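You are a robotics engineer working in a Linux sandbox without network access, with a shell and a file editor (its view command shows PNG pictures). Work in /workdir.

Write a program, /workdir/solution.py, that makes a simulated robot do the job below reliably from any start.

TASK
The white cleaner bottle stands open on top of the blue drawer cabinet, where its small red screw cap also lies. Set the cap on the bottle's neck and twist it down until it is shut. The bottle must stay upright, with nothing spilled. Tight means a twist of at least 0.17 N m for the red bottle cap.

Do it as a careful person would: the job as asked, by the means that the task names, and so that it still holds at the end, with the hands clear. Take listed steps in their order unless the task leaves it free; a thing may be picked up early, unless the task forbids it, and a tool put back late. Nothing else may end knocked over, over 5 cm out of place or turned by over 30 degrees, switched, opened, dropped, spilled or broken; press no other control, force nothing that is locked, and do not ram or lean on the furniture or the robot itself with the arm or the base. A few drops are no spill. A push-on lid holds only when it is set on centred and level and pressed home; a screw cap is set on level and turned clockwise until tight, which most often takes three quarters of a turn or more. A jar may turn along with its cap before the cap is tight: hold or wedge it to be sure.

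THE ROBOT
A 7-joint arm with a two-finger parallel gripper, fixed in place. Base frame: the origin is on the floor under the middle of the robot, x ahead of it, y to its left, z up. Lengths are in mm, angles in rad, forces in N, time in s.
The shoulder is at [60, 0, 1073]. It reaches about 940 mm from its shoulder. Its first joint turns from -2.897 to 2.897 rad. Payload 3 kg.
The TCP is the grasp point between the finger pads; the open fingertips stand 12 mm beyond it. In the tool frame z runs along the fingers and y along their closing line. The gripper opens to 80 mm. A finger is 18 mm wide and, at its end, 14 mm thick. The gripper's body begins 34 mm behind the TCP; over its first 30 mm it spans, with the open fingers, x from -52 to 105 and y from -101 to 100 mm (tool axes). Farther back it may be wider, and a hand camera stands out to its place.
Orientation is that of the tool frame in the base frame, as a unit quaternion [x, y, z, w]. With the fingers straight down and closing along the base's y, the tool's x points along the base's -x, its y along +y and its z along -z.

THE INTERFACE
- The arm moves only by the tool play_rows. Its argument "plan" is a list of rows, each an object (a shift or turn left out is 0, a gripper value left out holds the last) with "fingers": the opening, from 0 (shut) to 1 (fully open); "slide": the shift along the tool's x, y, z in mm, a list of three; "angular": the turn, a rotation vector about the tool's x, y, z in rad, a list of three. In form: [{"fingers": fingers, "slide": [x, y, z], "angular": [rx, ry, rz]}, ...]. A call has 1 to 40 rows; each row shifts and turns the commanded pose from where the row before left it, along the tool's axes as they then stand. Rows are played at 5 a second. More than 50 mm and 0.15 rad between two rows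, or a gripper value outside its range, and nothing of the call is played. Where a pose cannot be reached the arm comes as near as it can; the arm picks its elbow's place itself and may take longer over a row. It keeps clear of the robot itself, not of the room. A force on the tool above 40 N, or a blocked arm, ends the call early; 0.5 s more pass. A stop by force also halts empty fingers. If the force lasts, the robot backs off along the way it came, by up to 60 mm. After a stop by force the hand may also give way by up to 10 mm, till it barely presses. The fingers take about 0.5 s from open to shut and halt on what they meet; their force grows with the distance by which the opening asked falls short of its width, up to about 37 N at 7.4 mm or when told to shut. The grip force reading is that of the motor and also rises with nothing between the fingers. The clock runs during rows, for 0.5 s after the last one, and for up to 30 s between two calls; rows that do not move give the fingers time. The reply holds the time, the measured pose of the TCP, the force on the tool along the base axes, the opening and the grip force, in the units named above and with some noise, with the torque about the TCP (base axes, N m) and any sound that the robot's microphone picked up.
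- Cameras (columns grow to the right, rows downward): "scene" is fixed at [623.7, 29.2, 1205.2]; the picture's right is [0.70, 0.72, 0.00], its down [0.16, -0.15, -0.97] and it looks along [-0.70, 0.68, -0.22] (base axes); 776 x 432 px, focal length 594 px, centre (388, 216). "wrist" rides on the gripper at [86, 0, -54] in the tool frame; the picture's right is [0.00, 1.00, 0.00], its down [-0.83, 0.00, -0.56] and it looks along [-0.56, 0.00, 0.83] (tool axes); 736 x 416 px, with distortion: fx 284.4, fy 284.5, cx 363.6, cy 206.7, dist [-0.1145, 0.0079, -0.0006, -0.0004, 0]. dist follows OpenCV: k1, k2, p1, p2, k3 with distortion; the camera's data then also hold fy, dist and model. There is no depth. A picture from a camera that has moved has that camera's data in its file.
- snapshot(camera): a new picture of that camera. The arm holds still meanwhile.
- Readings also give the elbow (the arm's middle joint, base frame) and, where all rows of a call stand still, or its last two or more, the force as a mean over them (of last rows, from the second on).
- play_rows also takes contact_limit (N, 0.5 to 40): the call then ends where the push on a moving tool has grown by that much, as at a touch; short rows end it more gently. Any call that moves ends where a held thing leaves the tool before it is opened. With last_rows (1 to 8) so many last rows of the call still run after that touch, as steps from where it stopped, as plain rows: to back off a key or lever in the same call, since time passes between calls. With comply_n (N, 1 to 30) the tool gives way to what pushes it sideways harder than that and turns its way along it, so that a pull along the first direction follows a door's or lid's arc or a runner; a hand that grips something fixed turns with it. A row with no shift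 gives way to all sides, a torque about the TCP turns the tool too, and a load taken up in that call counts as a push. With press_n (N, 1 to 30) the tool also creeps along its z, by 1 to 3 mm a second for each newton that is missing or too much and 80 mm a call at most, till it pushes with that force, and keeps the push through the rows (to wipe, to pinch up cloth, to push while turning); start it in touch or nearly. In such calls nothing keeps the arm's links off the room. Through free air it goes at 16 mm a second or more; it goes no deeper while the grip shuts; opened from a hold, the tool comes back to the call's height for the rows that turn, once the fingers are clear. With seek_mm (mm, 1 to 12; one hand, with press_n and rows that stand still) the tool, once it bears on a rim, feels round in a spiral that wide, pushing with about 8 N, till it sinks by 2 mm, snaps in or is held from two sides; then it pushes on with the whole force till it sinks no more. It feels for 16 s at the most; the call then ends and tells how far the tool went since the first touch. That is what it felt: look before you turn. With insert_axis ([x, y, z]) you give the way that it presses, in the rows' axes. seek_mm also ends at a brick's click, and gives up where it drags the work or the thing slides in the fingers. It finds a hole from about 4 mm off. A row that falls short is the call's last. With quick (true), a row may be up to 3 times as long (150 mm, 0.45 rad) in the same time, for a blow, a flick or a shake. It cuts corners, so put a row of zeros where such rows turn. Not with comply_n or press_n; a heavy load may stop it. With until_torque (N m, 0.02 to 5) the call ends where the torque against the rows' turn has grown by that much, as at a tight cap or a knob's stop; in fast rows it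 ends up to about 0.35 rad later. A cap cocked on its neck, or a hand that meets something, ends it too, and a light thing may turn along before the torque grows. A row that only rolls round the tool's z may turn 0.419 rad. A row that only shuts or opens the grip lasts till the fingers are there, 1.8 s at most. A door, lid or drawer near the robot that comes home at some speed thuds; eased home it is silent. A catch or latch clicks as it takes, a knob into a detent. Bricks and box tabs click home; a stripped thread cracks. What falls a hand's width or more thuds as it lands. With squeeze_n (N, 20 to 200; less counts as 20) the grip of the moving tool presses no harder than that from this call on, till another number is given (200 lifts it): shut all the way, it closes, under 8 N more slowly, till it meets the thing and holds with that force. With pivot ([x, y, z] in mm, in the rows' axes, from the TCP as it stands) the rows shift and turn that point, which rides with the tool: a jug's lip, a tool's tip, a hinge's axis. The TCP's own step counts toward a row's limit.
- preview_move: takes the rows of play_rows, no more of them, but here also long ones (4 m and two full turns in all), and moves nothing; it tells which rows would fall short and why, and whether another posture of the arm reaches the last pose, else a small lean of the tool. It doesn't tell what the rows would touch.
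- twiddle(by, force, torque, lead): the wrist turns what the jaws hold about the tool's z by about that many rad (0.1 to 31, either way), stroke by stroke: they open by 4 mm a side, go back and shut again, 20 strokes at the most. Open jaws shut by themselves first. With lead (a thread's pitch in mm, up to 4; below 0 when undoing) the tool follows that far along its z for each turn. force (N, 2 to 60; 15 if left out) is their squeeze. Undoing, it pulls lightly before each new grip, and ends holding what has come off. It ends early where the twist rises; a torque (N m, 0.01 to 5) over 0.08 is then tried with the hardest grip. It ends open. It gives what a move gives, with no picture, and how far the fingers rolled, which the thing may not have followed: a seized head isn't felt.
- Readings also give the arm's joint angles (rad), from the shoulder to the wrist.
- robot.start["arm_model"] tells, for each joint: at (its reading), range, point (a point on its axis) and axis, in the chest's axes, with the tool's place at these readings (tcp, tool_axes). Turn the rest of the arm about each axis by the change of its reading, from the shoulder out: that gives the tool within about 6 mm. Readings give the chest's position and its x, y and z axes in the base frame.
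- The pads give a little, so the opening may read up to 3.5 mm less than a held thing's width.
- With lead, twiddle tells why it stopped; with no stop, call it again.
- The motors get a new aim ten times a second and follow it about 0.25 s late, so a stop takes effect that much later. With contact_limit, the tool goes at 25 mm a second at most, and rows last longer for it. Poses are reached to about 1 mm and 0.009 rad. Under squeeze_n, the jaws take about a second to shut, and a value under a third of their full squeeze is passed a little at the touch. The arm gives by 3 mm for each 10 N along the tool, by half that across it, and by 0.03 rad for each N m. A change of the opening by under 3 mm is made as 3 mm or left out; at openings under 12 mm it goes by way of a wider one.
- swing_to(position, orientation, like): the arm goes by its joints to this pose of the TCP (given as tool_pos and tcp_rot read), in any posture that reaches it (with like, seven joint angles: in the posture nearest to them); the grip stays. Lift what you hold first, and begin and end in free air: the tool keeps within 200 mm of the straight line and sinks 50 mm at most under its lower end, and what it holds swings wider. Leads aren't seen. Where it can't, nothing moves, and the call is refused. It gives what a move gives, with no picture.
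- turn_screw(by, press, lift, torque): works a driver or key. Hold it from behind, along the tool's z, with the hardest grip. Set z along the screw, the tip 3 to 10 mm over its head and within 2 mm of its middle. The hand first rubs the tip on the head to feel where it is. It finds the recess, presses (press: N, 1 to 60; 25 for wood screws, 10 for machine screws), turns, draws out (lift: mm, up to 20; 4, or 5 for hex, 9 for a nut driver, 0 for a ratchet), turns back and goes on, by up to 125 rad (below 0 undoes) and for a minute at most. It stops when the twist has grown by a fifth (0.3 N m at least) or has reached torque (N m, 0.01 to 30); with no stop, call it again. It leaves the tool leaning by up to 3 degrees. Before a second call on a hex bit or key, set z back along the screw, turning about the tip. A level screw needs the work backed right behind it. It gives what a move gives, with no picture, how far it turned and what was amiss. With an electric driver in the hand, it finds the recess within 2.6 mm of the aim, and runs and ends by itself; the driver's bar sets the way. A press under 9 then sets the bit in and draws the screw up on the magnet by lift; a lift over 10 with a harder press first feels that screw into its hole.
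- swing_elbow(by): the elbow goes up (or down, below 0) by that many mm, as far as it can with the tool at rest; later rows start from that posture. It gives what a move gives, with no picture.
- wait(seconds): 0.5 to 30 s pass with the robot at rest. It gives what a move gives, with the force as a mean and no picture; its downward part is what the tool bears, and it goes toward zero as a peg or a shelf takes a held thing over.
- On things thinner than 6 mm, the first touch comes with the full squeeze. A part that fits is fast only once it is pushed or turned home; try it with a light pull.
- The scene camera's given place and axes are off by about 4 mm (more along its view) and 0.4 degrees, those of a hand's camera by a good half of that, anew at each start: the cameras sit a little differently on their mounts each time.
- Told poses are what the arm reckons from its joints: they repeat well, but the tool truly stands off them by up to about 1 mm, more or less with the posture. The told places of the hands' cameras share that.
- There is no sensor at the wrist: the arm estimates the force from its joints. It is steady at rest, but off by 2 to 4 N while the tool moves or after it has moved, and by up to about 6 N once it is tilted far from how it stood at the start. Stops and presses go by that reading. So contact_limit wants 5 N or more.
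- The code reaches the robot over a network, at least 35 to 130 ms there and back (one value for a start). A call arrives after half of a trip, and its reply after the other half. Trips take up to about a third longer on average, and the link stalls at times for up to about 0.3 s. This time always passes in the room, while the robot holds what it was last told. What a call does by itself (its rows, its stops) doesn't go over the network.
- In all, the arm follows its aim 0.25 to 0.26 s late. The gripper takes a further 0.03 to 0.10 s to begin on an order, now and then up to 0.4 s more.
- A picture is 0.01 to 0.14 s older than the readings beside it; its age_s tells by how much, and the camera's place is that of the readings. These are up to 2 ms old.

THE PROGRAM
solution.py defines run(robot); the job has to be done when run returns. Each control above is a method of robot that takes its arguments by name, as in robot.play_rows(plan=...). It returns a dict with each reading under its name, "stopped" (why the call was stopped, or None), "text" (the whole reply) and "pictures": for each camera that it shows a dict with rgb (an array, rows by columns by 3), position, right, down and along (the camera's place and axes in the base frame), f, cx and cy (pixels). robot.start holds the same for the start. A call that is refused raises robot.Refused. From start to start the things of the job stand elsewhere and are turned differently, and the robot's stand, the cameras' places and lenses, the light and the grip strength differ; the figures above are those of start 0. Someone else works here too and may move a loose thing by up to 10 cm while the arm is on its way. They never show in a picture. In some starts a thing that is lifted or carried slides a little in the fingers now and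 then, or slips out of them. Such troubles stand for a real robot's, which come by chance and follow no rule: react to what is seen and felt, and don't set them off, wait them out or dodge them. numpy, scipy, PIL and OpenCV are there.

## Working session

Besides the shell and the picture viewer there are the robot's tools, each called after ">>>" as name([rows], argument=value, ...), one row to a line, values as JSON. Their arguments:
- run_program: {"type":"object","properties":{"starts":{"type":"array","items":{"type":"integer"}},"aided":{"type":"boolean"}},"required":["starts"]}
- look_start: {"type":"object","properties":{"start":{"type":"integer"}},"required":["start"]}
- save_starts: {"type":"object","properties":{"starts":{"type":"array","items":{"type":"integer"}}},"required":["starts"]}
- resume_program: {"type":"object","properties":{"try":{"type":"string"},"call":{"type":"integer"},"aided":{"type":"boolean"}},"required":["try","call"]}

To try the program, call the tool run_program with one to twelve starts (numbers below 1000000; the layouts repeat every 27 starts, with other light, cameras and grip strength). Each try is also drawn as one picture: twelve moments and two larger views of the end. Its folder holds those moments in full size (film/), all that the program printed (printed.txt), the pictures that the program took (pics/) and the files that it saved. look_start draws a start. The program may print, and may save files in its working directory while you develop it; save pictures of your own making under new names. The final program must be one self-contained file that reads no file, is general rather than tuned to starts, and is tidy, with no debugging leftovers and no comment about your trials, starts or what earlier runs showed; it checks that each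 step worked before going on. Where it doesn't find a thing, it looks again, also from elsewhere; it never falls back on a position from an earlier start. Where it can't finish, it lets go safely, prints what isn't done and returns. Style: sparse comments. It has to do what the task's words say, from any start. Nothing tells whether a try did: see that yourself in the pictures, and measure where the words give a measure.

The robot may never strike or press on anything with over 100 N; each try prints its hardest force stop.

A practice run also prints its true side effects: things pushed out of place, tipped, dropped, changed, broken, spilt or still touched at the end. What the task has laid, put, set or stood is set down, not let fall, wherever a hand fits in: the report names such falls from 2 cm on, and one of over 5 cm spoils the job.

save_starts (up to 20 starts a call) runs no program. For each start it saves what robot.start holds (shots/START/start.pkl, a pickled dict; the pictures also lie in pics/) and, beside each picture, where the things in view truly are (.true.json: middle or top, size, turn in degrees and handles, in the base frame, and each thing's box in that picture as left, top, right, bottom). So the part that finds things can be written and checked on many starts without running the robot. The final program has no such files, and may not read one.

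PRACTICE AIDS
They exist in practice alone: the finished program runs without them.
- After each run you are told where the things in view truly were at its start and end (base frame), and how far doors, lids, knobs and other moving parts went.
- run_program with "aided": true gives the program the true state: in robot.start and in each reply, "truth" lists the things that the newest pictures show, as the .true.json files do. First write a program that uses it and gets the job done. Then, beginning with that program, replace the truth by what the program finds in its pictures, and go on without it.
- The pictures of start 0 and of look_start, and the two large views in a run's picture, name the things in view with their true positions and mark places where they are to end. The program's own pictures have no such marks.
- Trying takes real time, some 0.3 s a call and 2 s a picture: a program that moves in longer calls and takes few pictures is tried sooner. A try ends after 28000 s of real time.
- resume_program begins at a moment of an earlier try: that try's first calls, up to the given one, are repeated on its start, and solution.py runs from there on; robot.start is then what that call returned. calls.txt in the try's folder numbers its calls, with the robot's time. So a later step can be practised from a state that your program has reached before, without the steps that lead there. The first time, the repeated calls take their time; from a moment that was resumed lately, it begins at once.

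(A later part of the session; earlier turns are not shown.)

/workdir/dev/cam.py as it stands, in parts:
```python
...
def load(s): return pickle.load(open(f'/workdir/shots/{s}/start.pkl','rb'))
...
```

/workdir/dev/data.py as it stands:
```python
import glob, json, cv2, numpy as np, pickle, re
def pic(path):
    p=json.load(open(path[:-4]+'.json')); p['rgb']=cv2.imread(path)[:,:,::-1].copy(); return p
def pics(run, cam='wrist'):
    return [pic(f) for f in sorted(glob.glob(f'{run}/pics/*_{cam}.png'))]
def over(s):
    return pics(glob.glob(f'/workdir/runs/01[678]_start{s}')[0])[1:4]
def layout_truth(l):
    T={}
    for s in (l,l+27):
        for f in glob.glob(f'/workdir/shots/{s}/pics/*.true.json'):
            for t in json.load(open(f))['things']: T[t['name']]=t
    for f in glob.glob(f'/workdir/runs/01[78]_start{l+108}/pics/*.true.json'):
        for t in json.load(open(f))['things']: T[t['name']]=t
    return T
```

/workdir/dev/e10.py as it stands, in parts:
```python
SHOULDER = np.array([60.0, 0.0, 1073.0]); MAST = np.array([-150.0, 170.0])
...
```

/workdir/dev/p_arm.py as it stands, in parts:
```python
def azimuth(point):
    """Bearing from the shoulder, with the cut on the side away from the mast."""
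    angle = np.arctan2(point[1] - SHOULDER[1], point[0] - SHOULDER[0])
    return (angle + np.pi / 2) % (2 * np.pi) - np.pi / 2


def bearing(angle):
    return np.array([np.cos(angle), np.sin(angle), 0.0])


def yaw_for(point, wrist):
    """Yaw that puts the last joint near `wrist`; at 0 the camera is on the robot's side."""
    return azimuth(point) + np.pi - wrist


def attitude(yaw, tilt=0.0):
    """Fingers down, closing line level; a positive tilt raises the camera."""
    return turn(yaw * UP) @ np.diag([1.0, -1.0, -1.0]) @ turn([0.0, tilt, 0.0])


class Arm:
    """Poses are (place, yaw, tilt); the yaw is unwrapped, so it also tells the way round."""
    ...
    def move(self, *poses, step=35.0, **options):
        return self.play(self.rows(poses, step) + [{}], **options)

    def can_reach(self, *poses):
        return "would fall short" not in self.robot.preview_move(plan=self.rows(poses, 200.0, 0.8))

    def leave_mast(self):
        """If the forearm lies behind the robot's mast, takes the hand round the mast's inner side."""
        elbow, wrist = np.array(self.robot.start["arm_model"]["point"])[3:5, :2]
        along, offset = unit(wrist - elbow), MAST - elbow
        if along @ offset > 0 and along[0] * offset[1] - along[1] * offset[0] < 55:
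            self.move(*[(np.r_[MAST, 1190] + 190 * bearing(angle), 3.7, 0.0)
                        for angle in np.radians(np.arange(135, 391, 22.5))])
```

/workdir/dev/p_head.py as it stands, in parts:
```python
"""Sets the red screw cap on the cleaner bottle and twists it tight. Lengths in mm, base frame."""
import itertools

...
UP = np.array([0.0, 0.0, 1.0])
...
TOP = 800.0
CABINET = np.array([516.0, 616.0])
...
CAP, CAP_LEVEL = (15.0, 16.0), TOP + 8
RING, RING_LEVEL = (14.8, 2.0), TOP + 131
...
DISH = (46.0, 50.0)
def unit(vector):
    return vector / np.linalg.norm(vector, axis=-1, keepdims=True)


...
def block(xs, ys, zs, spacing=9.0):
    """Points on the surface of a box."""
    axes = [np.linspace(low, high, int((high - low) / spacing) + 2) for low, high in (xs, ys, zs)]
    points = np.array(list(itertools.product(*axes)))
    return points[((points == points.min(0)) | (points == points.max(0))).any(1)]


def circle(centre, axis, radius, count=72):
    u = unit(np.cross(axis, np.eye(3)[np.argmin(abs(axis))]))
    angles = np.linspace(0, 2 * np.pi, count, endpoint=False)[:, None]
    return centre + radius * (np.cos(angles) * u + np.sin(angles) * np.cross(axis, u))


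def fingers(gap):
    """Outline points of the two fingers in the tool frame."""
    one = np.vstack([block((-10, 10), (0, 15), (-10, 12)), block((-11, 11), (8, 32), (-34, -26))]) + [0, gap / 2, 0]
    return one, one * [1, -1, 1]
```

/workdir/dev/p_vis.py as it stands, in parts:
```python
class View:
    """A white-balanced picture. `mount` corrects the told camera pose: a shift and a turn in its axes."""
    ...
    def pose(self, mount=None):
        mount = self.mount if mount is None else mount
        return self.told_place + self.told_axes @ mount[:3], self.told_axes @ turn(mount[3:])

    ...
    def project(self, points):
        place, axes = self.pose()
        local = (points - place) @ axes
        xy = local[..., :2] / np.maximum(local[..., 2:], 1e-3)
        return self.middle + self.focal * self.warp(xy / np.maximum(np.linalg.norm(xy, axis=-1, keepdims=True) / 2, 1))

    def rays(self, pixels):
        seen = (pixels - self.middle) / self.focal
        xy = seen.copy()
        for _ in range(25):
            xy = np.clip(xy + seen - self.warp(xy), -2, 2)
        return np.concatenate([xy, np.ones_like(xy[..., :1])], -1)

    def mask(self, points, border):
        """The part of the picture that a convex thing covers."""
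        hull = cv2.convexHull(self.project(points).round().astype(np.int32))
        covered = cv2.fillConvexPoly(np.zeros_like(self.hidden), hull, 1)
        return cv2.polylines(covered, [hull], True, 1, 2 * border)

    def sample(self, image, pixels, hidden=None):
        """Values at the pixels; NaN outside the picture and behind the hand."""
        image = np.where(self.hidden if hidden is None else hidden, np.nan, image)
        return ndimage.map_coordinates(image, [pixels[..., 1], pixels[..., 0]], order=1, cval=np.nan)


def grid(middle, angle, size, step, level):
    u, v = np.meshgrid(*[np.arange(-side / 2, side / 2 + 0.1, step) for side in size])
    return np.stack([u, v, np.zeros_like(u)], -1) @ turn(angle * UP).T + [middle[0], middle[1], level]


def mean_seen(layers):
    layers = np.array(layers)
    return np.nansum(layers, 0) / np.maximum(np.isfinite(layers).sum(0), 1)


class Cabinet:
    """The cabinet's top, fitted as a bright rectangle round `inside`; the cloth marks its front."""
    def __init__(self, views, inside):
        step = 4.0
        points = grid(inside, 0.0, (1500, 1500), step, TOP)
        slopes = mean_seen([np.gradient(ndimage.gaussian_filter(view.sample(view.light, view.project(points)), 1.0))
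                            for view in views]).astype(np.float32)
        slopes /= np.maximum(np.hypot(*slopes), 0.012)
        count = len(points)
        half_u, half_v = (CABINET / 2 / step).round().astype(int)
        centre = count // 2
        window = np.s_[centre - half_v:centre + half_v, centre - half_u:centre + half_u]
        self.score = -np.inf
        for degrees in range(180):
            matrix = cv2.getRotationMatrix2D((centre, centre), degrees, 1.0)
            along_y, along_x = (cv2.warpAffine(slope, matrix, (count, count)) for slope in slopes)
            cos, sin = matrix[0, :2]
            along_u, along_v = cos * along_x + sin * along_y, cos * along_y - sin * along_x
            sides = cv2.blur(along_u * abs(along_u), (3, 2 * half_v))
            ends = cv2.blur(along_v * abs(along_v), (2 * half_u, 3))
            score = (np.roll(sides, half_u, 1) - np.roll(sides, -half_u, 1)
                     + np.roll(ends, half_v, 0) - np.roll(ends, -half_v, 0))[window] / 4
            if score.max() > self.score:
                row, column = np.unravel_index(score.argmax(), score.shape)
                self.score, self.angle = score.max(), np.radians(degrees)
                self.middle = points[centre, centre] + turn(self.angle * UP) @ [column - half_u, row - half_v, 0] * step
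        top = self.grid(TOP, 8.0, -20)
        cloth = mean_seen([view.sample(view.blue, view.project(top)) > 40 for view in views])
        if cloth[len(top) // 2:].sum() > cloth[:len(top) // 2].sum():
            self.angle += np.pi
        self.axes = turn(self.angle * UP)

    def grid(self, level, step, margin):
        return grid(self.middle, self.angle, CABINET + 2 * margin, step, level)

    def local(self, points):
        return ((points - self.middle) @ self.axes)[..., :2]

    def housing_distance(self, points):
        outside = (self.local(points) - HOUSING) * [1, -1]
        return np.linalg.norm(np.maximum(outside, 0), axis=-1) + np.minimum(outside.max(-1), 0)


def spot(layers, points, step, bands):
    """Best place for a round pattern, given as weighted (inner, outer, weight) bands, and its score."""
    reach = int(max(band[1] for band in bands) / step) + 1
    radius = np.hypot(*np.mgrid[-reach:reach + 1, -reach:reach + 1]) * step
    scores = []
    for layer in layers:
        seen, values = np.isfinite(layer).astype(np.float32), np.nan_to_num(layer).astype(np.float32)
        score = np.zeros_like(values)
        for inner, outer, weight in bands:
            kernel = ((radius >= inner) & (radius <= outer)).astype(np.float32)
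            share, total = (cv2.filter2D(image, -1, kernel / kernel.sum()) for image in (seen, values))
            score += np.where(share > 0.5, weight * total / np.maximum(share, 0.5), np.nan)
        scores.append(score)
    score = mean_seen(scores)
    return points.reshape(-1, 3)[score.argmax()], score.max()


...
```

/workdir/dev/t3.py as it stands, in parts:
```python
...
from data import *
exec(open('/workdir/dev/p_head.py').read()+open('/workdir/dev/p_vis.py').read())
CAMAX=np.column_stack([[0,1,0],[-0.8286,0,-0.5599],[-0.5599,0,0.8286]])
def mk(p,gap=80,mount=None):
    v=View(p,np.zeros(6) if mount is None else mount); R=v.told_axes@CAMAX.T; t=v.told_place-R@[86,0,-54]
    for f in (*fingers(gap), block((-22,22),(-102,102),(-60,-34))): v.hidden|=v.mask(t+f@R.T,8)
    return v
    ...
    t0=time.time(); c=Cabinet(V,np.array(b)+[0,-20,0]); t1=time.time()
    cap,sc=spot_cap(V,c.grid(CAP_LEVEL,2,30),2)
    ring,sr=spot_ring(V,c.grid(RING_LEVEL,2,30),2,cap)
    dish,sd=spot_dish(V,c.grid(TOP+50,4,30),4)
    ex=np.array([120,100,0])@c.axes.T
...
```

View /workdir/dev/v.png

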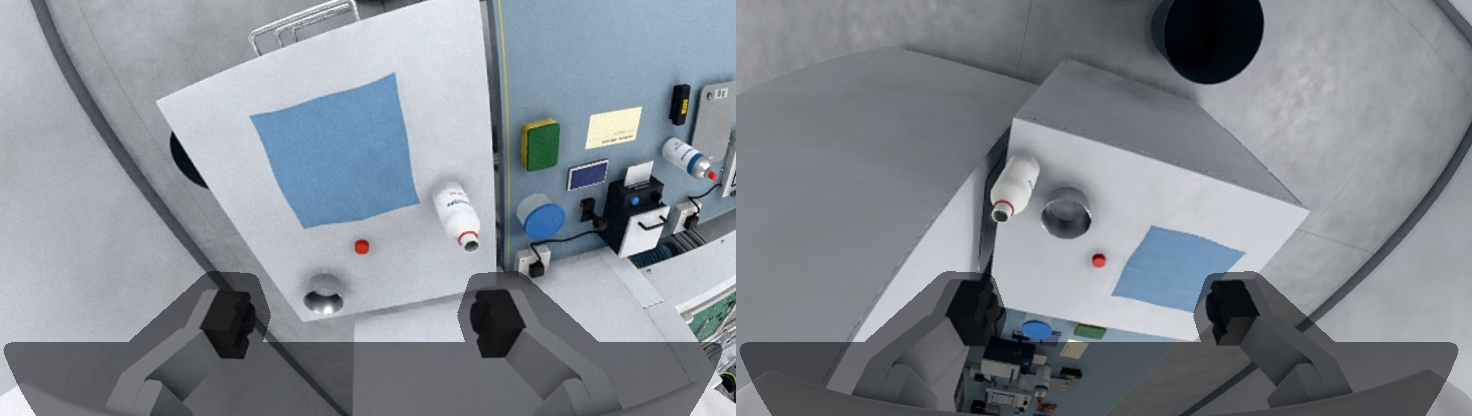

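```bash
cd /workdir; python - <<'E'
s=open('dev/p_vis.py').read()
i=s.index('def spot(layers'); 
s=s[:i]
s=s.replace('''        top = self.grid(TOP, 8.0, -20)
''','''        top = grid(self.middle, self.angle, CABINET - 40, 8.0, TOP)
''').replace('''    def grid(self, level, step, margin):
        return grid(self.middle, self.angle, CABINET + 2 * margin, step, level)

''','')
s=s.rstrip()+'''

    def holds(self, points, margin=0.0):
        return (abs(self.local(points)) <= CABINET / 2 - margin).all(-1)

    def spot(self, views, images, level, bands, step, margin):
        """Where on a level a round pattern of (inner, outer, weight) bands fits best, and how well."""
        points = grid(self.middle, self.angle, CABINET + 60, step, level)
        reach = int(bands[-1][1] / step) + 1
        radius = np.hypot(*np.mgrid[-reach:reach + 1, -reach:reach + 1]) * step
        scores = []
        for view, image in zip(views, images):
            layer = view.sample(image, view.project(points)).astype(np.float32)
            seen, values = np.isfinite(layer).astype(np.float32), np.nan_to_num(layer)
            scores.append(np.zeros_like(values))
            for inner, outer, weight in bands:
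                kernel = ((radius >= inner) & (radius <= outer)).astype(np.float32)
                share, total = (cv2.filter2D(part, -1, kernel / kernel.sum()) for part in (seen, values))
                scores[-1] += np.where(share > 0.5, weight * total / np.maximum(share, 0.5), np.nan)
        score = np.where(self.holds(points, margin), mean_seen(scores), 0)
        return points.reshape(-1, 3)[score.argmax()], score.max()

    def spot_cap(self, views):
        images = [np.clip(view.red, 0, 80) for view in views]
        return self.spot(views, images, CAP_LEVEL, [(0, 14, 1), (26, 34, -1)], 2.0, -5)

    def spot_ring(self, views, cap):
        images = [np.where(view.mask(rims(cap, UP, CAP), 5), np.nan, np.clip(view.red, 0, 50)) for view in views]
        return self.spot(views, images, RING_LEVEL, [(0, 7, -1), (11, 17, 1), (22, 28, -1)], 2.0, 0)

    def spot_dish(self, views):
        top = grid(self.middle, self.angle, CABINET, 20.0, TOP)
        levels = [np.nanpercentile(np.append(view.sample(view.light, view.project(top)), 0), 60) for view in views]
        images = [np.clip(level - view.light, 0.1, 0.5) for level, view in zip(levels, views)]
        return self.spot(views, images, TOP + DISH[1], [(0, 44, 1), (50, 62, -1)], 4.0, 30)


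def rims(centre, axis, size):
    return np.vstack([circle(centre + side * size[1] / 2 * axis, axis, size[0]) for side in (-1, 1)])
'''
s=s.replace('''    def sample(self, image, pixels, hidden=None):
        """Values at the pixels; NaN outside the picture and behind the hand."""
        image = np.where(self.hidden if hidden is None else hidden, np.nan, image)
''','''    def sample(self, image, pixels):
        """Values at the pixels; NaN outside the picture and behind the fingers."""
        image = np.where(self.hidden, np.nan, image)
''')
open('dev/p_vis.py','w').write(s)
s=open('dev/t3.py').read()
s=s.replace("(*fingers(gap), block((-22,22),(-102,102),(-60,-34)))","fingers(gap)").replace("spot_cap(V,c.grid(CAP_LEVEL,2,30),2)","c.spot_cap(V)").replace("spot_ring(V,c.grid(RING_LEVEL,2,30),2,cap)","c.spot_ring(V,cap)").replace("spot_dish(V,c.grid(TOP+50,4,30),4)","c.spot_dish(V)")
open('dev/t3.py','w').write(s)
E
python dev/t3.py | cut -d' ' -f1,8-
python - <<'E'
import pickle,cv2,numpy as np
L=pickle.load(open('/workdir/runs/003_start0/log.pkl','rb'))
print([(l[0],l[1]) for l in L])
ims=[cv2.resize(l[2]['rgb'][170:416,240:500,::-1],None,fx=2,fy=2,interpolation=cv2.INTER_CUBIC) for l in L if l[1]=='wrist' and l[0] in('cap814','shut','held','over975','over968','touch')]
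cv2.imwrite('/workdir/dev/v.png',np.vstack([np.hstack(ims[:3]),np.hstack(ims[3:6])]))
E
```

```text
108 cap [263. 672.] 78 ring [-2.  0.] 20.1 dish [-2. -2.] 0.22 wall 357.0 279.0
109 cap [156. 667.] 79 ring [ 4. -2.] 16.1 dish [-2. -2.] 0.19 wall 199.0 283.0
110 cap [ 99. 706.] 79 ring [ 0. -6.] 18.9 dish [ -2. -10.] 0.12 wall 259.0 239.0
111 cap [119. 668.] 79 ring [ 2. -4.] 12.0 dish [ 2. -6.] 0.17 wall 201.0 283.0
112 cap [335. 723.] 78 ring [6. 4.] 15.5 dish [ 0. -6.] 0.22 wall 334.0 279.0
113 cap [157. 721.] 79 ring [2. 2.] 19.5 dish [ 290. -364.] 0.15 wall 283.0 281.0
114 cap [100. 792.] 78 ring [-2.  4.] 15.0 dish [-12. -60.] 0.16 wall 177.0 209.0
115 cap [276. 671.] 79 ring [-2.  2.] 21.2 dish [ 0. -2.] 0.23 wall 263.0 279.0
116 cap [313. 670.] 79 ring [ 0. -2.] 18.2 dish [-4. -8.] 0.21 wall 195.0 281.0
117 cap [ 99. 743.] 78 ring [-2.  4.] 15.2 dish [ -6. -86.] 0.15 wall 201.0 207.0
118 cap [306. 667.] 78 ring [ 0. -2.] 11.7 dish [-2. -8.] 0.22 wall 231.0 281.0
119 cap [203. 766.] 76 ring [2. 4.] 14.6 dish [-18. -68.] 0.15 wall 205.0 181.0
120 cap [409. 657.] 77 ring [-2. -5.] 17.1 dish [133. 331.] 0.25 wall 95.0 285.0
121 cap [311. 666.] 77 ring [ 4. -2.] 13.1 dish [-4. -4.] 0.22 wall 219.0 285.0
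122 cap [151. 670.] 79 ring [-4.  0.] 17.7 dish [-4. -8.] 0.18 wall 301.0 281.0
123 cap [224. 669.] 79 ring [0. 0.] 18.6 dish [ 0. -6.] 0.22 wall 309.0 283.0
124 cap [265. 665.] 79 ring [ 0. -6.] 19.9 dish [-4. -6.] 0.2 wall 267.0 279.0
125 cap [204. 669.] 79 ring [0. 0.] 18.2 dish [-2. -2.] 0.21 wall 249.0 283.0
126 cap [299. 667.] 79 ring [ 0. -4.] 15.3 dish [-4. -8.] 0.21 wall 217.0 281.0
127 cap [150. 756.] 78 ring [ 0. -4.] 15.7 dish [-48.  20.] 0.11 wall 265.0 241.0
128 cap [102. 711.] 79 ring [ 2. -2.] 15.3 dish [ -2. -14.] 0.18 wall 259.0 239.0
129 cap [ 70. 669.] 79 ring [ 2. -2.] 14.9 dish [ 2. -2.] 0.17 wall 175.0 283.0
130 cap [121. 669.] 79 ring [ 4. -4.] 15.4 dish [ 0. -4.] 0.18 wall 185.0 281.0
131 cap [201. 752.] 78 ring [-2. -4.] 12.8 dish [-42. -78.] 0.17 wall 249.0 195.0
132 cap [312. 632.] 77 ring [ 3. -2.] 17.1 dish [ 0. -3.] 0.24 wall 102.0 283.0
133 cap [230. 665.] 76 ring [ 4. -6.] 11.4 dish [-4. -8.] 0.19 wall 231.0 281.0
134 cap [202. 719.] 78 ring [ 2. -2.] 13.9 dish [  0. -10.] 0.2 wall 203.0 279.0
[('cap900', 'wrist'), ('cap840', 'wrist'), ('cap814', 'wrist'), ('shut', 'wrist'), ('held', 'wrist'), ('over1010', 'wrist'), ('over975', 'wrist'), ('over968', 'wrist'), ('touch', 'wrist'), ('touch', 'scene'), ('turned', 'wrist'), ('turned', 'scene'), ('end', 'wrist')]
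```

View /workdir/dev/v.png

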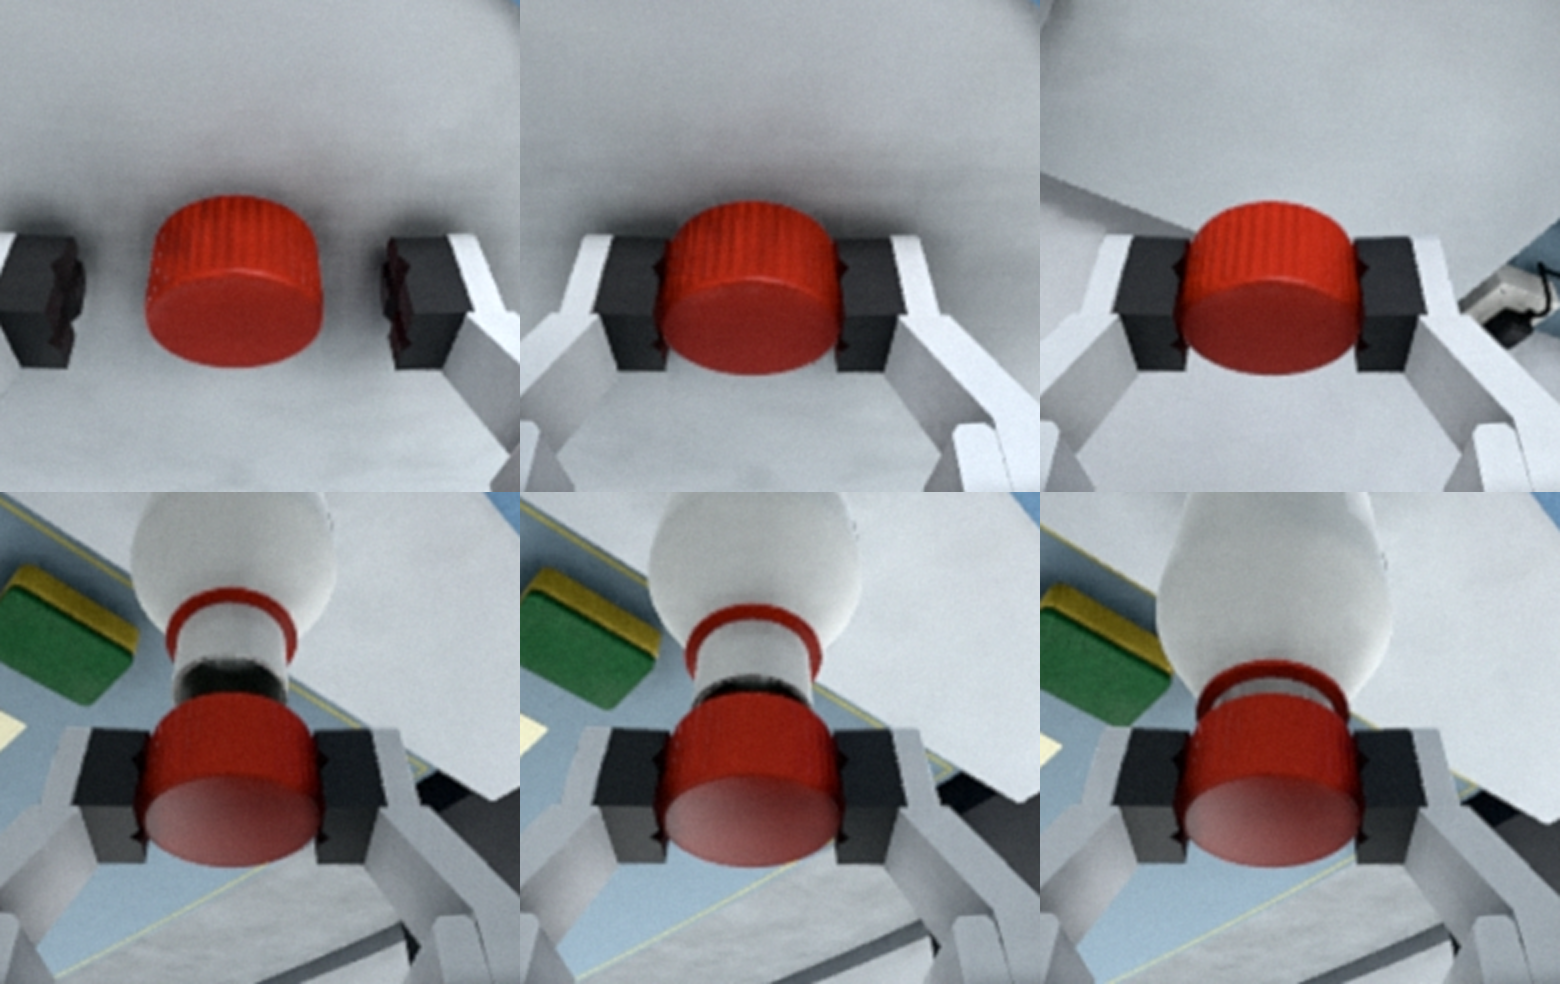

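```bash
cd /workdir; cat > dev/p_fit.py <<'E'


def outline(view, centre, axis, size, count=72):
    """Pixels along a cylinder's outline, their outward normals, and how far each faces its foot."""
    hull = cv2.convexHull(view.project(rims(centre, axis, size)).astype(np.float32))[:, 0].astype(float)
    hull = np.vstack([hull, hull[:1]])
    length = np.r_[0, np.cumsum(np.linalg.norm(np.diff(hull, axis=0), axis=1))]
    at = np.linspace(0, length[-1], count, endpoint=False)
    points = np.column_stack([np.interp(at, length, hull[:, i]) for i in (0, 1)])
    along = np.roll(points, -1, 0) - np.roll(points, 1, 0) + 1e-9
    normals = unit(np.column_stack([along[:, 1], -along[:, 0]]))
    normals *= 1 if np.sum(normals * (points - points.mean(0))) > 0 else -1
    return points, normals, normals @ unit(view.project(centre - axis) - view.project(centre) + 1e-9)


def best_shift(view, points, normals, reach):
    """The shift that lays an outline on the border of a red patch."""
    shifts = np.mgrid[-reach:reach + 1, -reach:reach + 1].reshape(2, -1).T
    inner, outer = (view.sample(np.clip(view.red, 0, 60), points + side * normals + shifts[:, None]) for side in (-1.5, 1.5))
    return shifts[np.nansum(inner - outer, 1).argmax()]


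def red_edges(view, points, normals, reach):
    """Normals, in camera axes, of the planes that touch a red patch near the given outline."""
    steps = np.arange(-reach - 2, reach + 2.01, 0.25)
    profile = view.sample(view.red, points[:, None] + steps[:, None] * normals[:, None])
    fall = -4 * ndimage.gaussian_filter1d(np.nan_to_num(profile), 3.0, axis=1, order=1)
    fall[:, :8] = fall[:, -8:] = 0
    peak, strength = fall.argmax(1), fall.max(1)
    weight = np.clip(fall - strength[:, None] / 2, 0, None) * (abs(np.arange(len(steps)) - peak[:, None]) <= 8)
    found = points + normals * ((weight * steps).sum(1) / (weight.sum(1) + 1e-9))[:, None]
    good = (strength > 4) & np.isfinite(profile).all(1) & (abs(steps[peak]) < reach)
    found, normals = found[good], normals[good]
    planes = unit(np.cross(view.rays(found + normals[:, ::-1] * [-1, 1]), view.rays(found)))
    return planes * np.sign(np.sum(planes * view.rays(found + 3 * normals), 1))[:, None]


def misfit(view, planes, centre, axis, size, mount=None):
    """How far a cylinder sticks out beyond each plane."""
    place, axes = view.pose(mount)
    normals = planes @ axes.T
    lean = np.minimum(abs(normals @ axis), 1)
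    return normals @ (centre - place) + size[0] * np.sqrt(1 - lean ** 2) + size[1] / 2 * lean


Fit = collections.namedtuple("Fit", "values planes error")


def trace(view, model, start, spread, size, reach=12, facing=(-1.1, 1.1)):
    """Fits a red cylinder's outline; `model` turns the values into its centre and axis."""
    values = start = np.asarray(start, float)
    for width in (4.0, 3.0, 2.5):
        points, normals, faces = outline(view, *model(values), size)
        used = (faces > facing[0]) & (faces < facing[1])
        points, normals = points[used], normals[used]
        planes = red_edges(view, points + best_shift(view, points, normals, reach), normals, width)
        if len(planes) < 0.3 * len(points):
            return None
        values = least_squares(lambda v: np.r_[misfit(view, planes, *model(v), size), 0.4 * (v - start) / spread],
                               values, loss="soft_l1", f_scale=0.2).x
        reach = 0
    distance = np.linalg.norm(model(values)[0] - view.told_place)
    error = np.percentile(abs(misfit(view, planes, *model(values), size)), 75) * view.focal[0] / distance
    return Fit(values, planes, error)


def trace_upright(view, centre, size, **options):
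    if size == RING:
        options["facing"] = (-0.1, 1.1)
    fit = trace(view, lambda xy: (np.r_[xy, centre[2]], UP), centre[:2], 50.0, size, **options)
    return fit._replace(values=np.r_[fit.values, centre[2]]) if fit and fit.error < 1.6 else None


class Thing:
    """The cap or the bottle's ring in one resting place, with the outlines seen of it there."""

    def __init__(self, size, level, centre):
        self.size, self.level, self.centre = size, level, centre
        self.sightings = []


def adjust(mount, things):
    """Refines the hand camera's mount and the places of the things from all their outlines."""
    def residuals(values):
        parts = [values[:3] / 2.5, values[3:6] / 0.005, values[6:8] / 0.3]
        for thing, centre in zip(things, values[8:].reshape(-1, 3)):
            parts.append([(centre[2] - thing.level) / 1.0])
            for view, planes in thing.sightings:
                distance = np.linalg.norm(thing.centre - view.told_place)
                border = values[6 + (thing.size == RING)]
                offsets = misfit(view, planes, centre, UP, thing.size, values[:6]) + border
                parts.append(np.arcsinh(offsets / (0.002 * distance)) * 3 / np.sqrt(len(planes)) * 200 / (100 + distance / 2))
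        return np.concatenate(parts)

    start = np.concatenate([mount, [0, 0]] + [thing.centre for thing in things])
    values = least_squares(residuals, start, x_scale="jac", max_nfev=25).x
    mount[:] = values[:6]
    for thing, centre in zip(things, values[8:].reshape(-1, 3)):
        thing.centre = centre
E
sed -i 's/^import itertools/import collections\nimport itertools/' dev/p_head.py
cat > dev/t4.py <<'E'
import sys,time; sys.path.insert(0,'/workdir/dev')
from data import *
exec(''.join(open(f'/workdir/dev/p_{n}.py').read() for n in ('head','vis','fit')))
CAMAX=np.column_stack([[0,1,0],[-0.8286,0,-0.5599],[-0.5599,0,0.8286]])
def mk(p,gap,mount):
    v=View(p,mount); R=v.told_axes@CAMAX.T; t=v.told_place-R@[86,0,-54]
    for f in fingers(gap): v.hidden|=v.mask(t+f@R.T,8)
    return v
if __name__=='__main__':
  for s in range(108,135,2):
    m=np.zeros(6)
    V=[mk(p,80,m) for p in over(s)]; T=layout_truth(s-108); b=T['cleaner bottle']['centre']
    c=Cabinet(V,np.array(b)+[0,-20,0])
    cap,sc=c.spot_cap(V); ring,sr=c.spot_ring(V,cap)
    C=Thing(CAP,CAP_LEVEL,cap); Rg=Thing(RING,RING_LEVEL,ring); o=[]
    t0=time.time()
    for v in V:
        c1,s1=c.spot_cap([v]); r1,s2=c.spot_ring([v],cap)
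        for th,g,sc in((C,c1,s1),(Rg,r1,s2)):
            f=trace_upright(v,g,th.size,reach=5)
            o.append((int(sc),len(f.planes),round(float(f.error),2),int(np.linalg.norm(f.values-th.centre))) if f else (int(sc),None))
            if f and np.linalg.norm(f.values-th.centre)<15: th.sightings.append((v,f.planes))
    t1=time.time(); adjust(m,[C,Rg])
    print(s,o,m.round(3),(Rg.centre-b).round(1),round(t1-t0,1),round(time.time()-t1,1))
E
python dev/t4.py
```

```text
108 [(79, 72, 0.56, 4), (23, 38, 0.12, 2), (78, 72, 0.7, 0), (23, 38, 0.28, 2), (78, 72, 0.55, 0), (19, 38, 0.28, 2)] [ 1.096e+00  3.250e-01 -2.300e-02 -1.000e-03  2.000e-03  1.000e-03] [-2.3  0.4 57. ] 0.3 0.0
110 [(79, 72, 0.53, 1), (21, 39, 0.25, 3), (79, 72, 0.66, 1), (23, 38, 0.36, 2), (79, 72, 0.73, 1), (15, 38, 0.24, 1)] [-2.580e-01  1.185e+00  2.620e-01 -3.000e-03 -1.000e-03 -0.000e+00] [-0.2 -4.1 57. ] 0.3 0.0
112 [(78, 72, 0.85, 1), (15, 38, 0.18, 5), (77, 72, 0.89, 0), (13, 38, 0.18, 4), (77, 72, 0.93, 1), (17, 38, 0.1, 2)] [ 0.222  0.561 -0.137 -0.001  0.001  0.001] [ 3.4  3.1 57. ] 0.3 0.0
114 [(77, 72, 0.75, 1), (16, 38, 0.09, 3), (77, 72, 0.95, 1), (13, 39, 0.21, 3), (77, 72, 0.67, 1), (1, None)] [ 0.195  0.052 -0.343 -0.001  0.001  0.   ] [-1.7  2.  57. ] 0.3 0.0
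116 [(79, 72, 0.83, 1), (18, 38, 0.16, 1), (78, 72, 0.85, 0), (14, 38, 0.19, 3), (78, 72, 0.73, 1), (20, 23, 0.16, 1)] [ 0.141 -0.547 -0.661 -0.001  0.     0.   ] [-0.7 -3.7 57. ] 0.3 0.0
118 [(79, 72, 1.03, 1), (17, 39, 0.33, 3), (78, 72, 0.98, 0), (12, 39, 0.31, 3), (78, 72, 1.04, 2), (9, 39, 0.27, 4)] [ 9.090e-01  1.636e+00  2.030e-01 -3.000e-03  1.000e-03  0.000e+00] [ 0.3 -0.4 57. ] 0.3 0.0
120 [(78, 72, 1.19, 3), (19, 39, 0.22, 4), (78, 72, 1.1, 0), (20, 38, 0.2, 1), (78, 72, 1.16, 2), (19, 39, 0.15, 1)] [ 6.210e-01  2.159e+00  6.580e-01 -4.000e-03  1.000e-03  0.000e+00] [-1.9 -1.4 57. ] 0.3 0.0
122 [(79, 72, 0.84, 0), (20, 38, 0.13, 2), (79, 72, 0.88, 0), (16, 38, 0.2, 3), (79, 72, 0.71, 2), (19, 39, 0.13, 4)] [-0.398 -0.608 -0.66   0.001 -0.001 -0.   ] [-4.1 -4.3 57. ] 0.3 0.0
124 [(78, 72, 0.86, 2), (22, 38, 0.11, 0), (78, 72, 0.77, 1), (19, 38, 0.15, 2), (78, 72, 0.81, 0), (19, 38, 0.19, 2)] [ 0.116  0.795 -0.105 -0.003  0.001  0.   ] [ 0.9 -4.6 57. ] 0.3 0.0
126 [(79, 72, 0.98, 2), (22, 39, 0.1, 4), (78, 72, 1.0, 1), (14, 38, 0.16, 3), (78, 72, 1.0, 1), (13, 39, 0.24, 2)] [ 0.226 -0.899 -0.816  0.001  0.001  0.   ] [-0.7 -8.7 57. ] 0.3 0.0
128 [(79, 72, 0.77, 2), (21, 38, 0.28, 5), (79, 72, 0.78, 1), (18, 38, 0.17, 3), (79, 72, 0.65, 2), (9, 38, 0.28, 1)] [ 1.199e+00  9.520e-01  5.200e-02 -3.000e-03  3.000e-03  1.000e-03] [-0.3 -0.7 57. ] 0.3 0.0
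130 [(79, 72, 0.88, 3), (19, 39, 0.11, 3), (79, 72, 0.78, 1), (16, 38, 0.12, 2), (78, 72, 0.76, 3), (1, None)] [ 1.722  1.053 -0.124 -0.002  0.003  0.002] [ 2.3 -1.3 57. ] 0.3 0.0
132 [(79, 64, 1.17, 8), (20, 38, 0.35, 5), (79, 72, 1.14, 0), (22, 38, 0.25, 2), (79, 72, 1.19, 4), (19, 38, 0.27, 1)] [ 2.268e+00  1.952e+00  6.120e-01 -4.000e-03  4.000e-03  2.000e-03] [ 0.7  0.1 57. ] 0.3 0.0
134 [(78, 72, 0.66, 2), (0, None), (77, 72, 0.93, 1), (13, 38, 0.17, 4), (78, 72, 0.77, 0), (0, 29, 0.47, 82)] [ 0.244  0.481 -0.314 -0.001  0.001  0.   ] [ 1.8 -4.4 57. ] 0.3 0.0
```

```bash
cd /workdir; python - <<'E'
s=open('dev/p_fit.py').read()
i=s.index('def misfit(')
s=s[:i]+'''def misfit(view, planes, centre, axis, size, border=None, mount=None):
    """How far a cylinder sticks out beyond each plane, less the even border that blur adds."""
    place, axes = view.pose(mount)
    normals = planes @ axes.T
    lean = np.minimum(abs(normals @ axis), 1)
    offsets = normals @ (centre - place) + size[0] * np.sqrt(1 - lean ** 2) + size[1] / 2 * lean
    return offsets - (offsets.mean() if border is None else border)


Fit = collections.namedtuple("Fit", "values planes border error")


def trace(view, model, start, spread, size, reach=12, facing=(-1.1, 1.1), border=None):
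    """Fits a red cylinder's outline; `model` turns the values into its centre and axis."""
    values = start = np.asarray(start, float)
    for width in (4.0, 3.0, 2.5):
        points, normals, faces = outline(view, *model(values), size)
        used = (faces > facing[0]) & (faces < facing[1])
        points, normals = points[used], normals[used]
        planes = red_edges(view, points + best_shift(view, points, normals, reach), normals, width)
        if len(planes) < max(0.3 * len(points), 8):
            return None
        values = least_squares(lambda v: np.r_[misfit(view, planes, *model(v), size, border), 0.4 * (v - start) / spread],
                               values, loss="soft_l1", f_scale=0.2).x
        reach = 0
    offsets = misfit(view, planes, *model(values), size, 0.0)
    pixel = np.linalg.norm(model(values)[0] - view.told_place) / view.focal[0]
    error = np.percentile(abs(offsets - offsets.mean()), 75) / pixel + max(abs(offsets.mean()) / pixel - 2, 0)
    return Fit(values, planes, offsets.mean(), error)


def trace_upright(view, centre, size, **options):
    if size == RING:
        options["facing"] = (-0.15, 1.1)
    fit = trace(view, lambda xy: (np.r_[xy, centre[2]], UP), centre[:2], 50.0, size, **options)
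    return fit._replace(values=np.r_[fit.values, centre[2]]) if fit and fit.error < 1.0 else None


class Thing:
    """The cap or the bottle's ring in one resting place, with the outlines seen of it there."""

    def __init__(self, size, level, centre):
        self.size, self.level, self.centre = size, level, centre
        self.sightings = []


def adjust(mount, things):
    """Refines the hand camera's mount and the places of the things from all their outlines."""
    def residuals(values):
        parts = [values[:3] / 2.5, values[3:6] / 0.005]
        for thing, centre in zip(things, values[6:].reshape(-1, 3)):
            parts.append([centre[2] - thing.level])
            for view, planes in thing.sightings:
                noise = 0.0015 * np.linalg.norm(thing.centre - view.told_place)
                offsets = misfit(view, planes, centre, UP, thing.size, mount=values[:6])
                parts.append(np.arcsinh(offsets / noise) * np.sqrt(8 / len(planes)))
        return np.concatenate(parts)

    values = least_squares(residuals, np.concatenate([mount] + [thing.centre for thing in things]),
                           x_scale="jac", max_nfev=25).x
    mount[:] = values[:6]
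    for thing, centre in zip(things, values[6:].reshape(-1, 3)):
        thing.centre = centre
'''
open('dev/p_fit.py','w').write(s)
E
cat > dev/p_job.py <<'E'


def hand_points(gap):
    parts = [*fingers(gap),
             block((-23, 23), (-102, 102), (-85, -34), 14), block((-33, 33), (-102, 108), (-104, -80), 14),
             block((-53, -22), (-23, 23), (-86, -43), 12),
             block((70, 108), (-22, 22), (-88, -46), 12), block((25, 75), (-12, 12), (-105, -70), 14)]
    parts += [circle(np.array([0, 0, -z]), UP, 50 if z < 150 else 66, 20) for z in range(100, 301, 25)]
    parts += [circle(np.array([-42, -42, -z]), UP, 32, 14) for z in (105, 130, 155)]
    return np.vstack(parts)


HAND = hand_points(80 * OPEN)


def cylinder_distance(points, centre, radius, top):
    aside, above = np.linalg.norm(points[:, :2] - centre[:2], axis=1) - radius, points[:, 2] - top
    return (np.hypot(np.maximum(aside, 0), np.maximum(above, 0)) + np.minimum(np.maximum(aside, above), 0)).min()


def spare_reach(place, axes):
    """How much farther the wrist could go from the shoulder."""
    flange = (place - SHOULDER) @ axes - [0, 0, 207]
    return 719 - np.hypot(np.linalg.norm(flange[:2]) - 88, flange[2])


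class Unfinished(Exception):
    pass


class Job:
    def __init__(self, robot):
        self.robot, self.arm = robot, Arm(robot)
        self.mount = np.zeros(6)
        self.views, self.things = [], []
        self.cabinet = self.cap = self.ring = self.dish = None
        self.held = None  # the cap in the tool frame: x, y, z and the tool's tilt that holds it level
        self.held_border = 0.0

    # Looking

    def snapshot(self):
        view = View(self.robot.snapshot(camera="wrist")["pictures"]["wrist"], self.mount)
        for finger in fingers(self.arm.state["finger_gap"]):
            view.hidden |= view.mask(self.arm.place + finger @ self.arm.axes.T, 8)
        return view

    def note(self, view, thing, guess, size, level, tolerance):
        """Adds a sighting to `thing`, or starts a new one if it stands elsewhere now."""
        fit = trace_upright(view, np.r_[guess[:2], level if thing is None else thing.centre[2]], size)
        debug("note", size, fit and (fit.values, len(fit.planes), fit.border, fit.error), thing and thing.centre)
        if fit is None:
            return None
        distance = np.linalg.norm(fit.values - view.told_place)
        if thing is None or np.linalg.norm(fit.values - thing.centre) > tolerance + distance / 100:
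            thing = Thing(size, level, fit.values)
            self.things.append(thing)
        thing.sightings.append((view, fit.planes))
        return thing

    def look(self, view=None, tolerance=3.0):
        """Updates the cap on the cabinet and the bottle; returns which of the two were seen."""
        view = view or self.snapshot()
        cap = ring = None
        if self.held is None:
            self.views.append(view)
            guess, score = self.cabinet.spot_cap([view])
            if score > 45:
                cap = self.note(view, self.cap, guess, CAP, CAP_LEVEL, tolerance)
            cover = guess if score > 45 else self.cap and self.cap.centre
        else:
            cover = self.cap_centre()
        guess, score = self.cabinet.spot_ring([view], cover)
        if score > 7:
            ring = self.note(view, self.ring, guess, RING, RING_LEVEL, tolerance)
        self.cap, self.ring = cap or self.cap, ring or self.ring
        adjust(self.mount, self.things)
        debug("look", self.mount, self.cap and self.cap.centre, self.ring and self.ring.centre)
        return cap is not None, ring is not None

    def look_round(self, place, wrists):
        views = []
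        for wrist in wrists:
            self.arm.move((place, yaw_for(place, wrist), 0.0))
            views.append(self.snapshot())
        return views

    def find_cabinet(self):
        guesses = [guess for picture in self.robot.start["pictures"].values()
                   for guess in cap_guesses(View(picture, np.zeros(6)))]
        angles = [azimuth(centre) for _, centre in sorted(guesses, key=lambda guess: guess[0])[:2]]
        angles += [min(azimuth(self.arm.place), 1.5) - offset for offset in (0.0, 0.6)]
        self.arm.leave_mast()
        for angle in angles:
            place = np.r_[SHOULDER[:2], 1200] + 380 * bearing(angle)
            pose = (place, self.arm.pose[1], 0.0)
            if not (self.arm.can_reach(pose) and self.arm.move(pose)):
                continue
            views = self.look_round(place, (0.7, 0.0, -0.7))
            cabinet = Cabinet(views, place + 270 * bearing(angle))
            if cabinet.score > 0.6:
                self.cabinet = cabinet
                for view in views:
                    self.look(view, tolerance=12.0)
                return
        raise Unfinished("the cabinet was not found")

    def search(self, found):
        """Looks down on the cabinet from further places until `found` holds."""
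        for offset in [(0, 100), (-150, 150), (150, 150), (0, -100), (0, 250)]:
            for wrist in (0.9, -0.9):
                if found():
                    return True
                place = self.open_spot(self.cabinet.middle + self.cabinet.axes @ [*offset, 0], 1090)
                self.travel((place, yaw_for(place, wrist), 0.0))
                self.look(tolerance=12.0)
        return found()

    def calibrate(self):
        """Views the bottle's ring from three sides, which tells how the camera sits on the hand."""
        if not self.search(lambda: self.ring is not None):
            raise Unfinished("the bottle was not found")
        sightings = []
        for wrist in (-1.0, 0.0, 1.0, 0.4, -0.6, -1.6, -0.2):
            place = self.open_spot(self.ring.centre, 1025)
            self.travel((place, yaw_for(place, wrist), 0.0))
            if self.look(tolerance=12.0)[1]:
                sightings.append(self.ring)
            if sightings.count(self.ring) >= 3:
                return
        raise Unfinished("the bottle's neck could not be made out")

    # Moving about

    def open_spot(self, point, level):
        """The nearest place where the upright hand can turn freely."""
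        place = np.r_[point[:2], level]
        place -= max(self.cabinet.local(place)[1] - HOUSING[1] + 135, 0) * self.cabinet.axes[:, 1]
        return place - max(np.linalg.norm((place - SHOULDER)[:2]) - 745, 0) * bearing(azimuth(place))

    def rise(self):
        place, yaw, tilt = self.arm.pose
        return place[2] > TRAVEL - 3 or self.arm.move((np.r_[place[:2], TRAVEL], yaw, tilt), step=20.0)

    def travel(self, pose):
        """Goes to a pose above the things, turning the hand only where it has room."""
        if not self.rise():
            return False
        place, yaw, tilt = self.arm.pose
        way = []
        if abs(pose[1] - yaw) + abs(pose[2] - tilt) > 0.15 or np.linalg.norm((pose[0] - place)[:2]) > 20:
            way = [(self.open_spot(place, place[2]), yaw, 0.0), (self.open_spot(pose[0], pose[0][2]), pose[1], 0.0)]
        return self.arm.move(*way, pose)

    def clearance(self, pose):
        """The hand's least distance to the housing and, on a straight way down, to the things."""
        points = pose[0] + HAND @ attitude(*pose[1:]).T
        distances = [self.cabinet.housing_distance(points).min() - 4,
                     points[HAND[:, 2] < -20, 2].min() - TOP]
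        if pose[0][2] < RING_LEVEL:
            distances += [cylinder_distance(points, self.ring.centre, BOTTLE[0], TOP + 124),
                          cylinder_distance(points, self.ring.centre, RING[0], TOP + BOTTLE[1])]
            if self.dish is not None:
                distances.append(cylinder_distance(points, self.dish, DISH[0] + 4, TOP + DISH[1]))
        return min(distances)

    def in_reach(self, pose):
        axes = attitude(*pose[1:])
        return min(spare_reach(np.r_[pose[0][:2], level], axes) for level in (pose[0][2], TRAVEL)) > 20

    def stroke(self, tilt):
        """The yaws between which the hand can turn clockwise on the bottle, and their span."""
        place = np.r_[self.ring.centre[:2], SHUT_LEVEL + 6]
        poses = [(place, yaw, tilt) for yaw in yaw_for(place, WRISTS)]
        labels, count = ndimage.label([self.in_reach(pose) and self.clearance(pose) > 12 for pose in poses])
        if not count:
            return 0.0, 0.0, -1.0
        free = WRISTS[labels == np.bincount(labels)[1:].argmax() + 1]
        first = np.clip(-STROKE / 2 - 0.2, free[0], max(free[-1] - STROKE, free[0]))
        span = min(free[-1] - first, STROKE)
        return yaw_for(place, first), yaw_for(place, first + span), span

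    def plan_grasp(self, centre):
        """A pose round the cap that is clear of everything and can also turn on the bottle."""
        options = []
        for tilt in TILTS:
            span = self.stroke(tilt)[2]
            place = np.r_[centre[:2], TOP + max(14, 12 * np.cos(tilt) + 10 * abs(np.sin(tilt)) + 1.7)]
            for wrist in WRISTS if span >= 0 else ():
                pose = (place, yaw_for(place, wrist), tilt)
                room = self.clearance(pose) if self.in_reach(pose) else 0
                if room > 3:
                    options.append((200 / min(room, 25) + 25 * abs(tilt) + abs(wrist + 0.4) + 12 * max(1.3 - span, 0), room, pose))
        debug("grasp options", [(round(c, 1), round(r), p[1:]) for c, r, p in sorted(options, key=lambda o: o[0])[:2]])
        for _, _, pose in sorted(options, key=lambda option: option[0])[:12]:
            if self.arm.can_reach(*self.way(above(pose)), pose):
                return pose
        raise Unfinished("there is no room to grasp the cap")
E
echo
```

```text
(no output)
```

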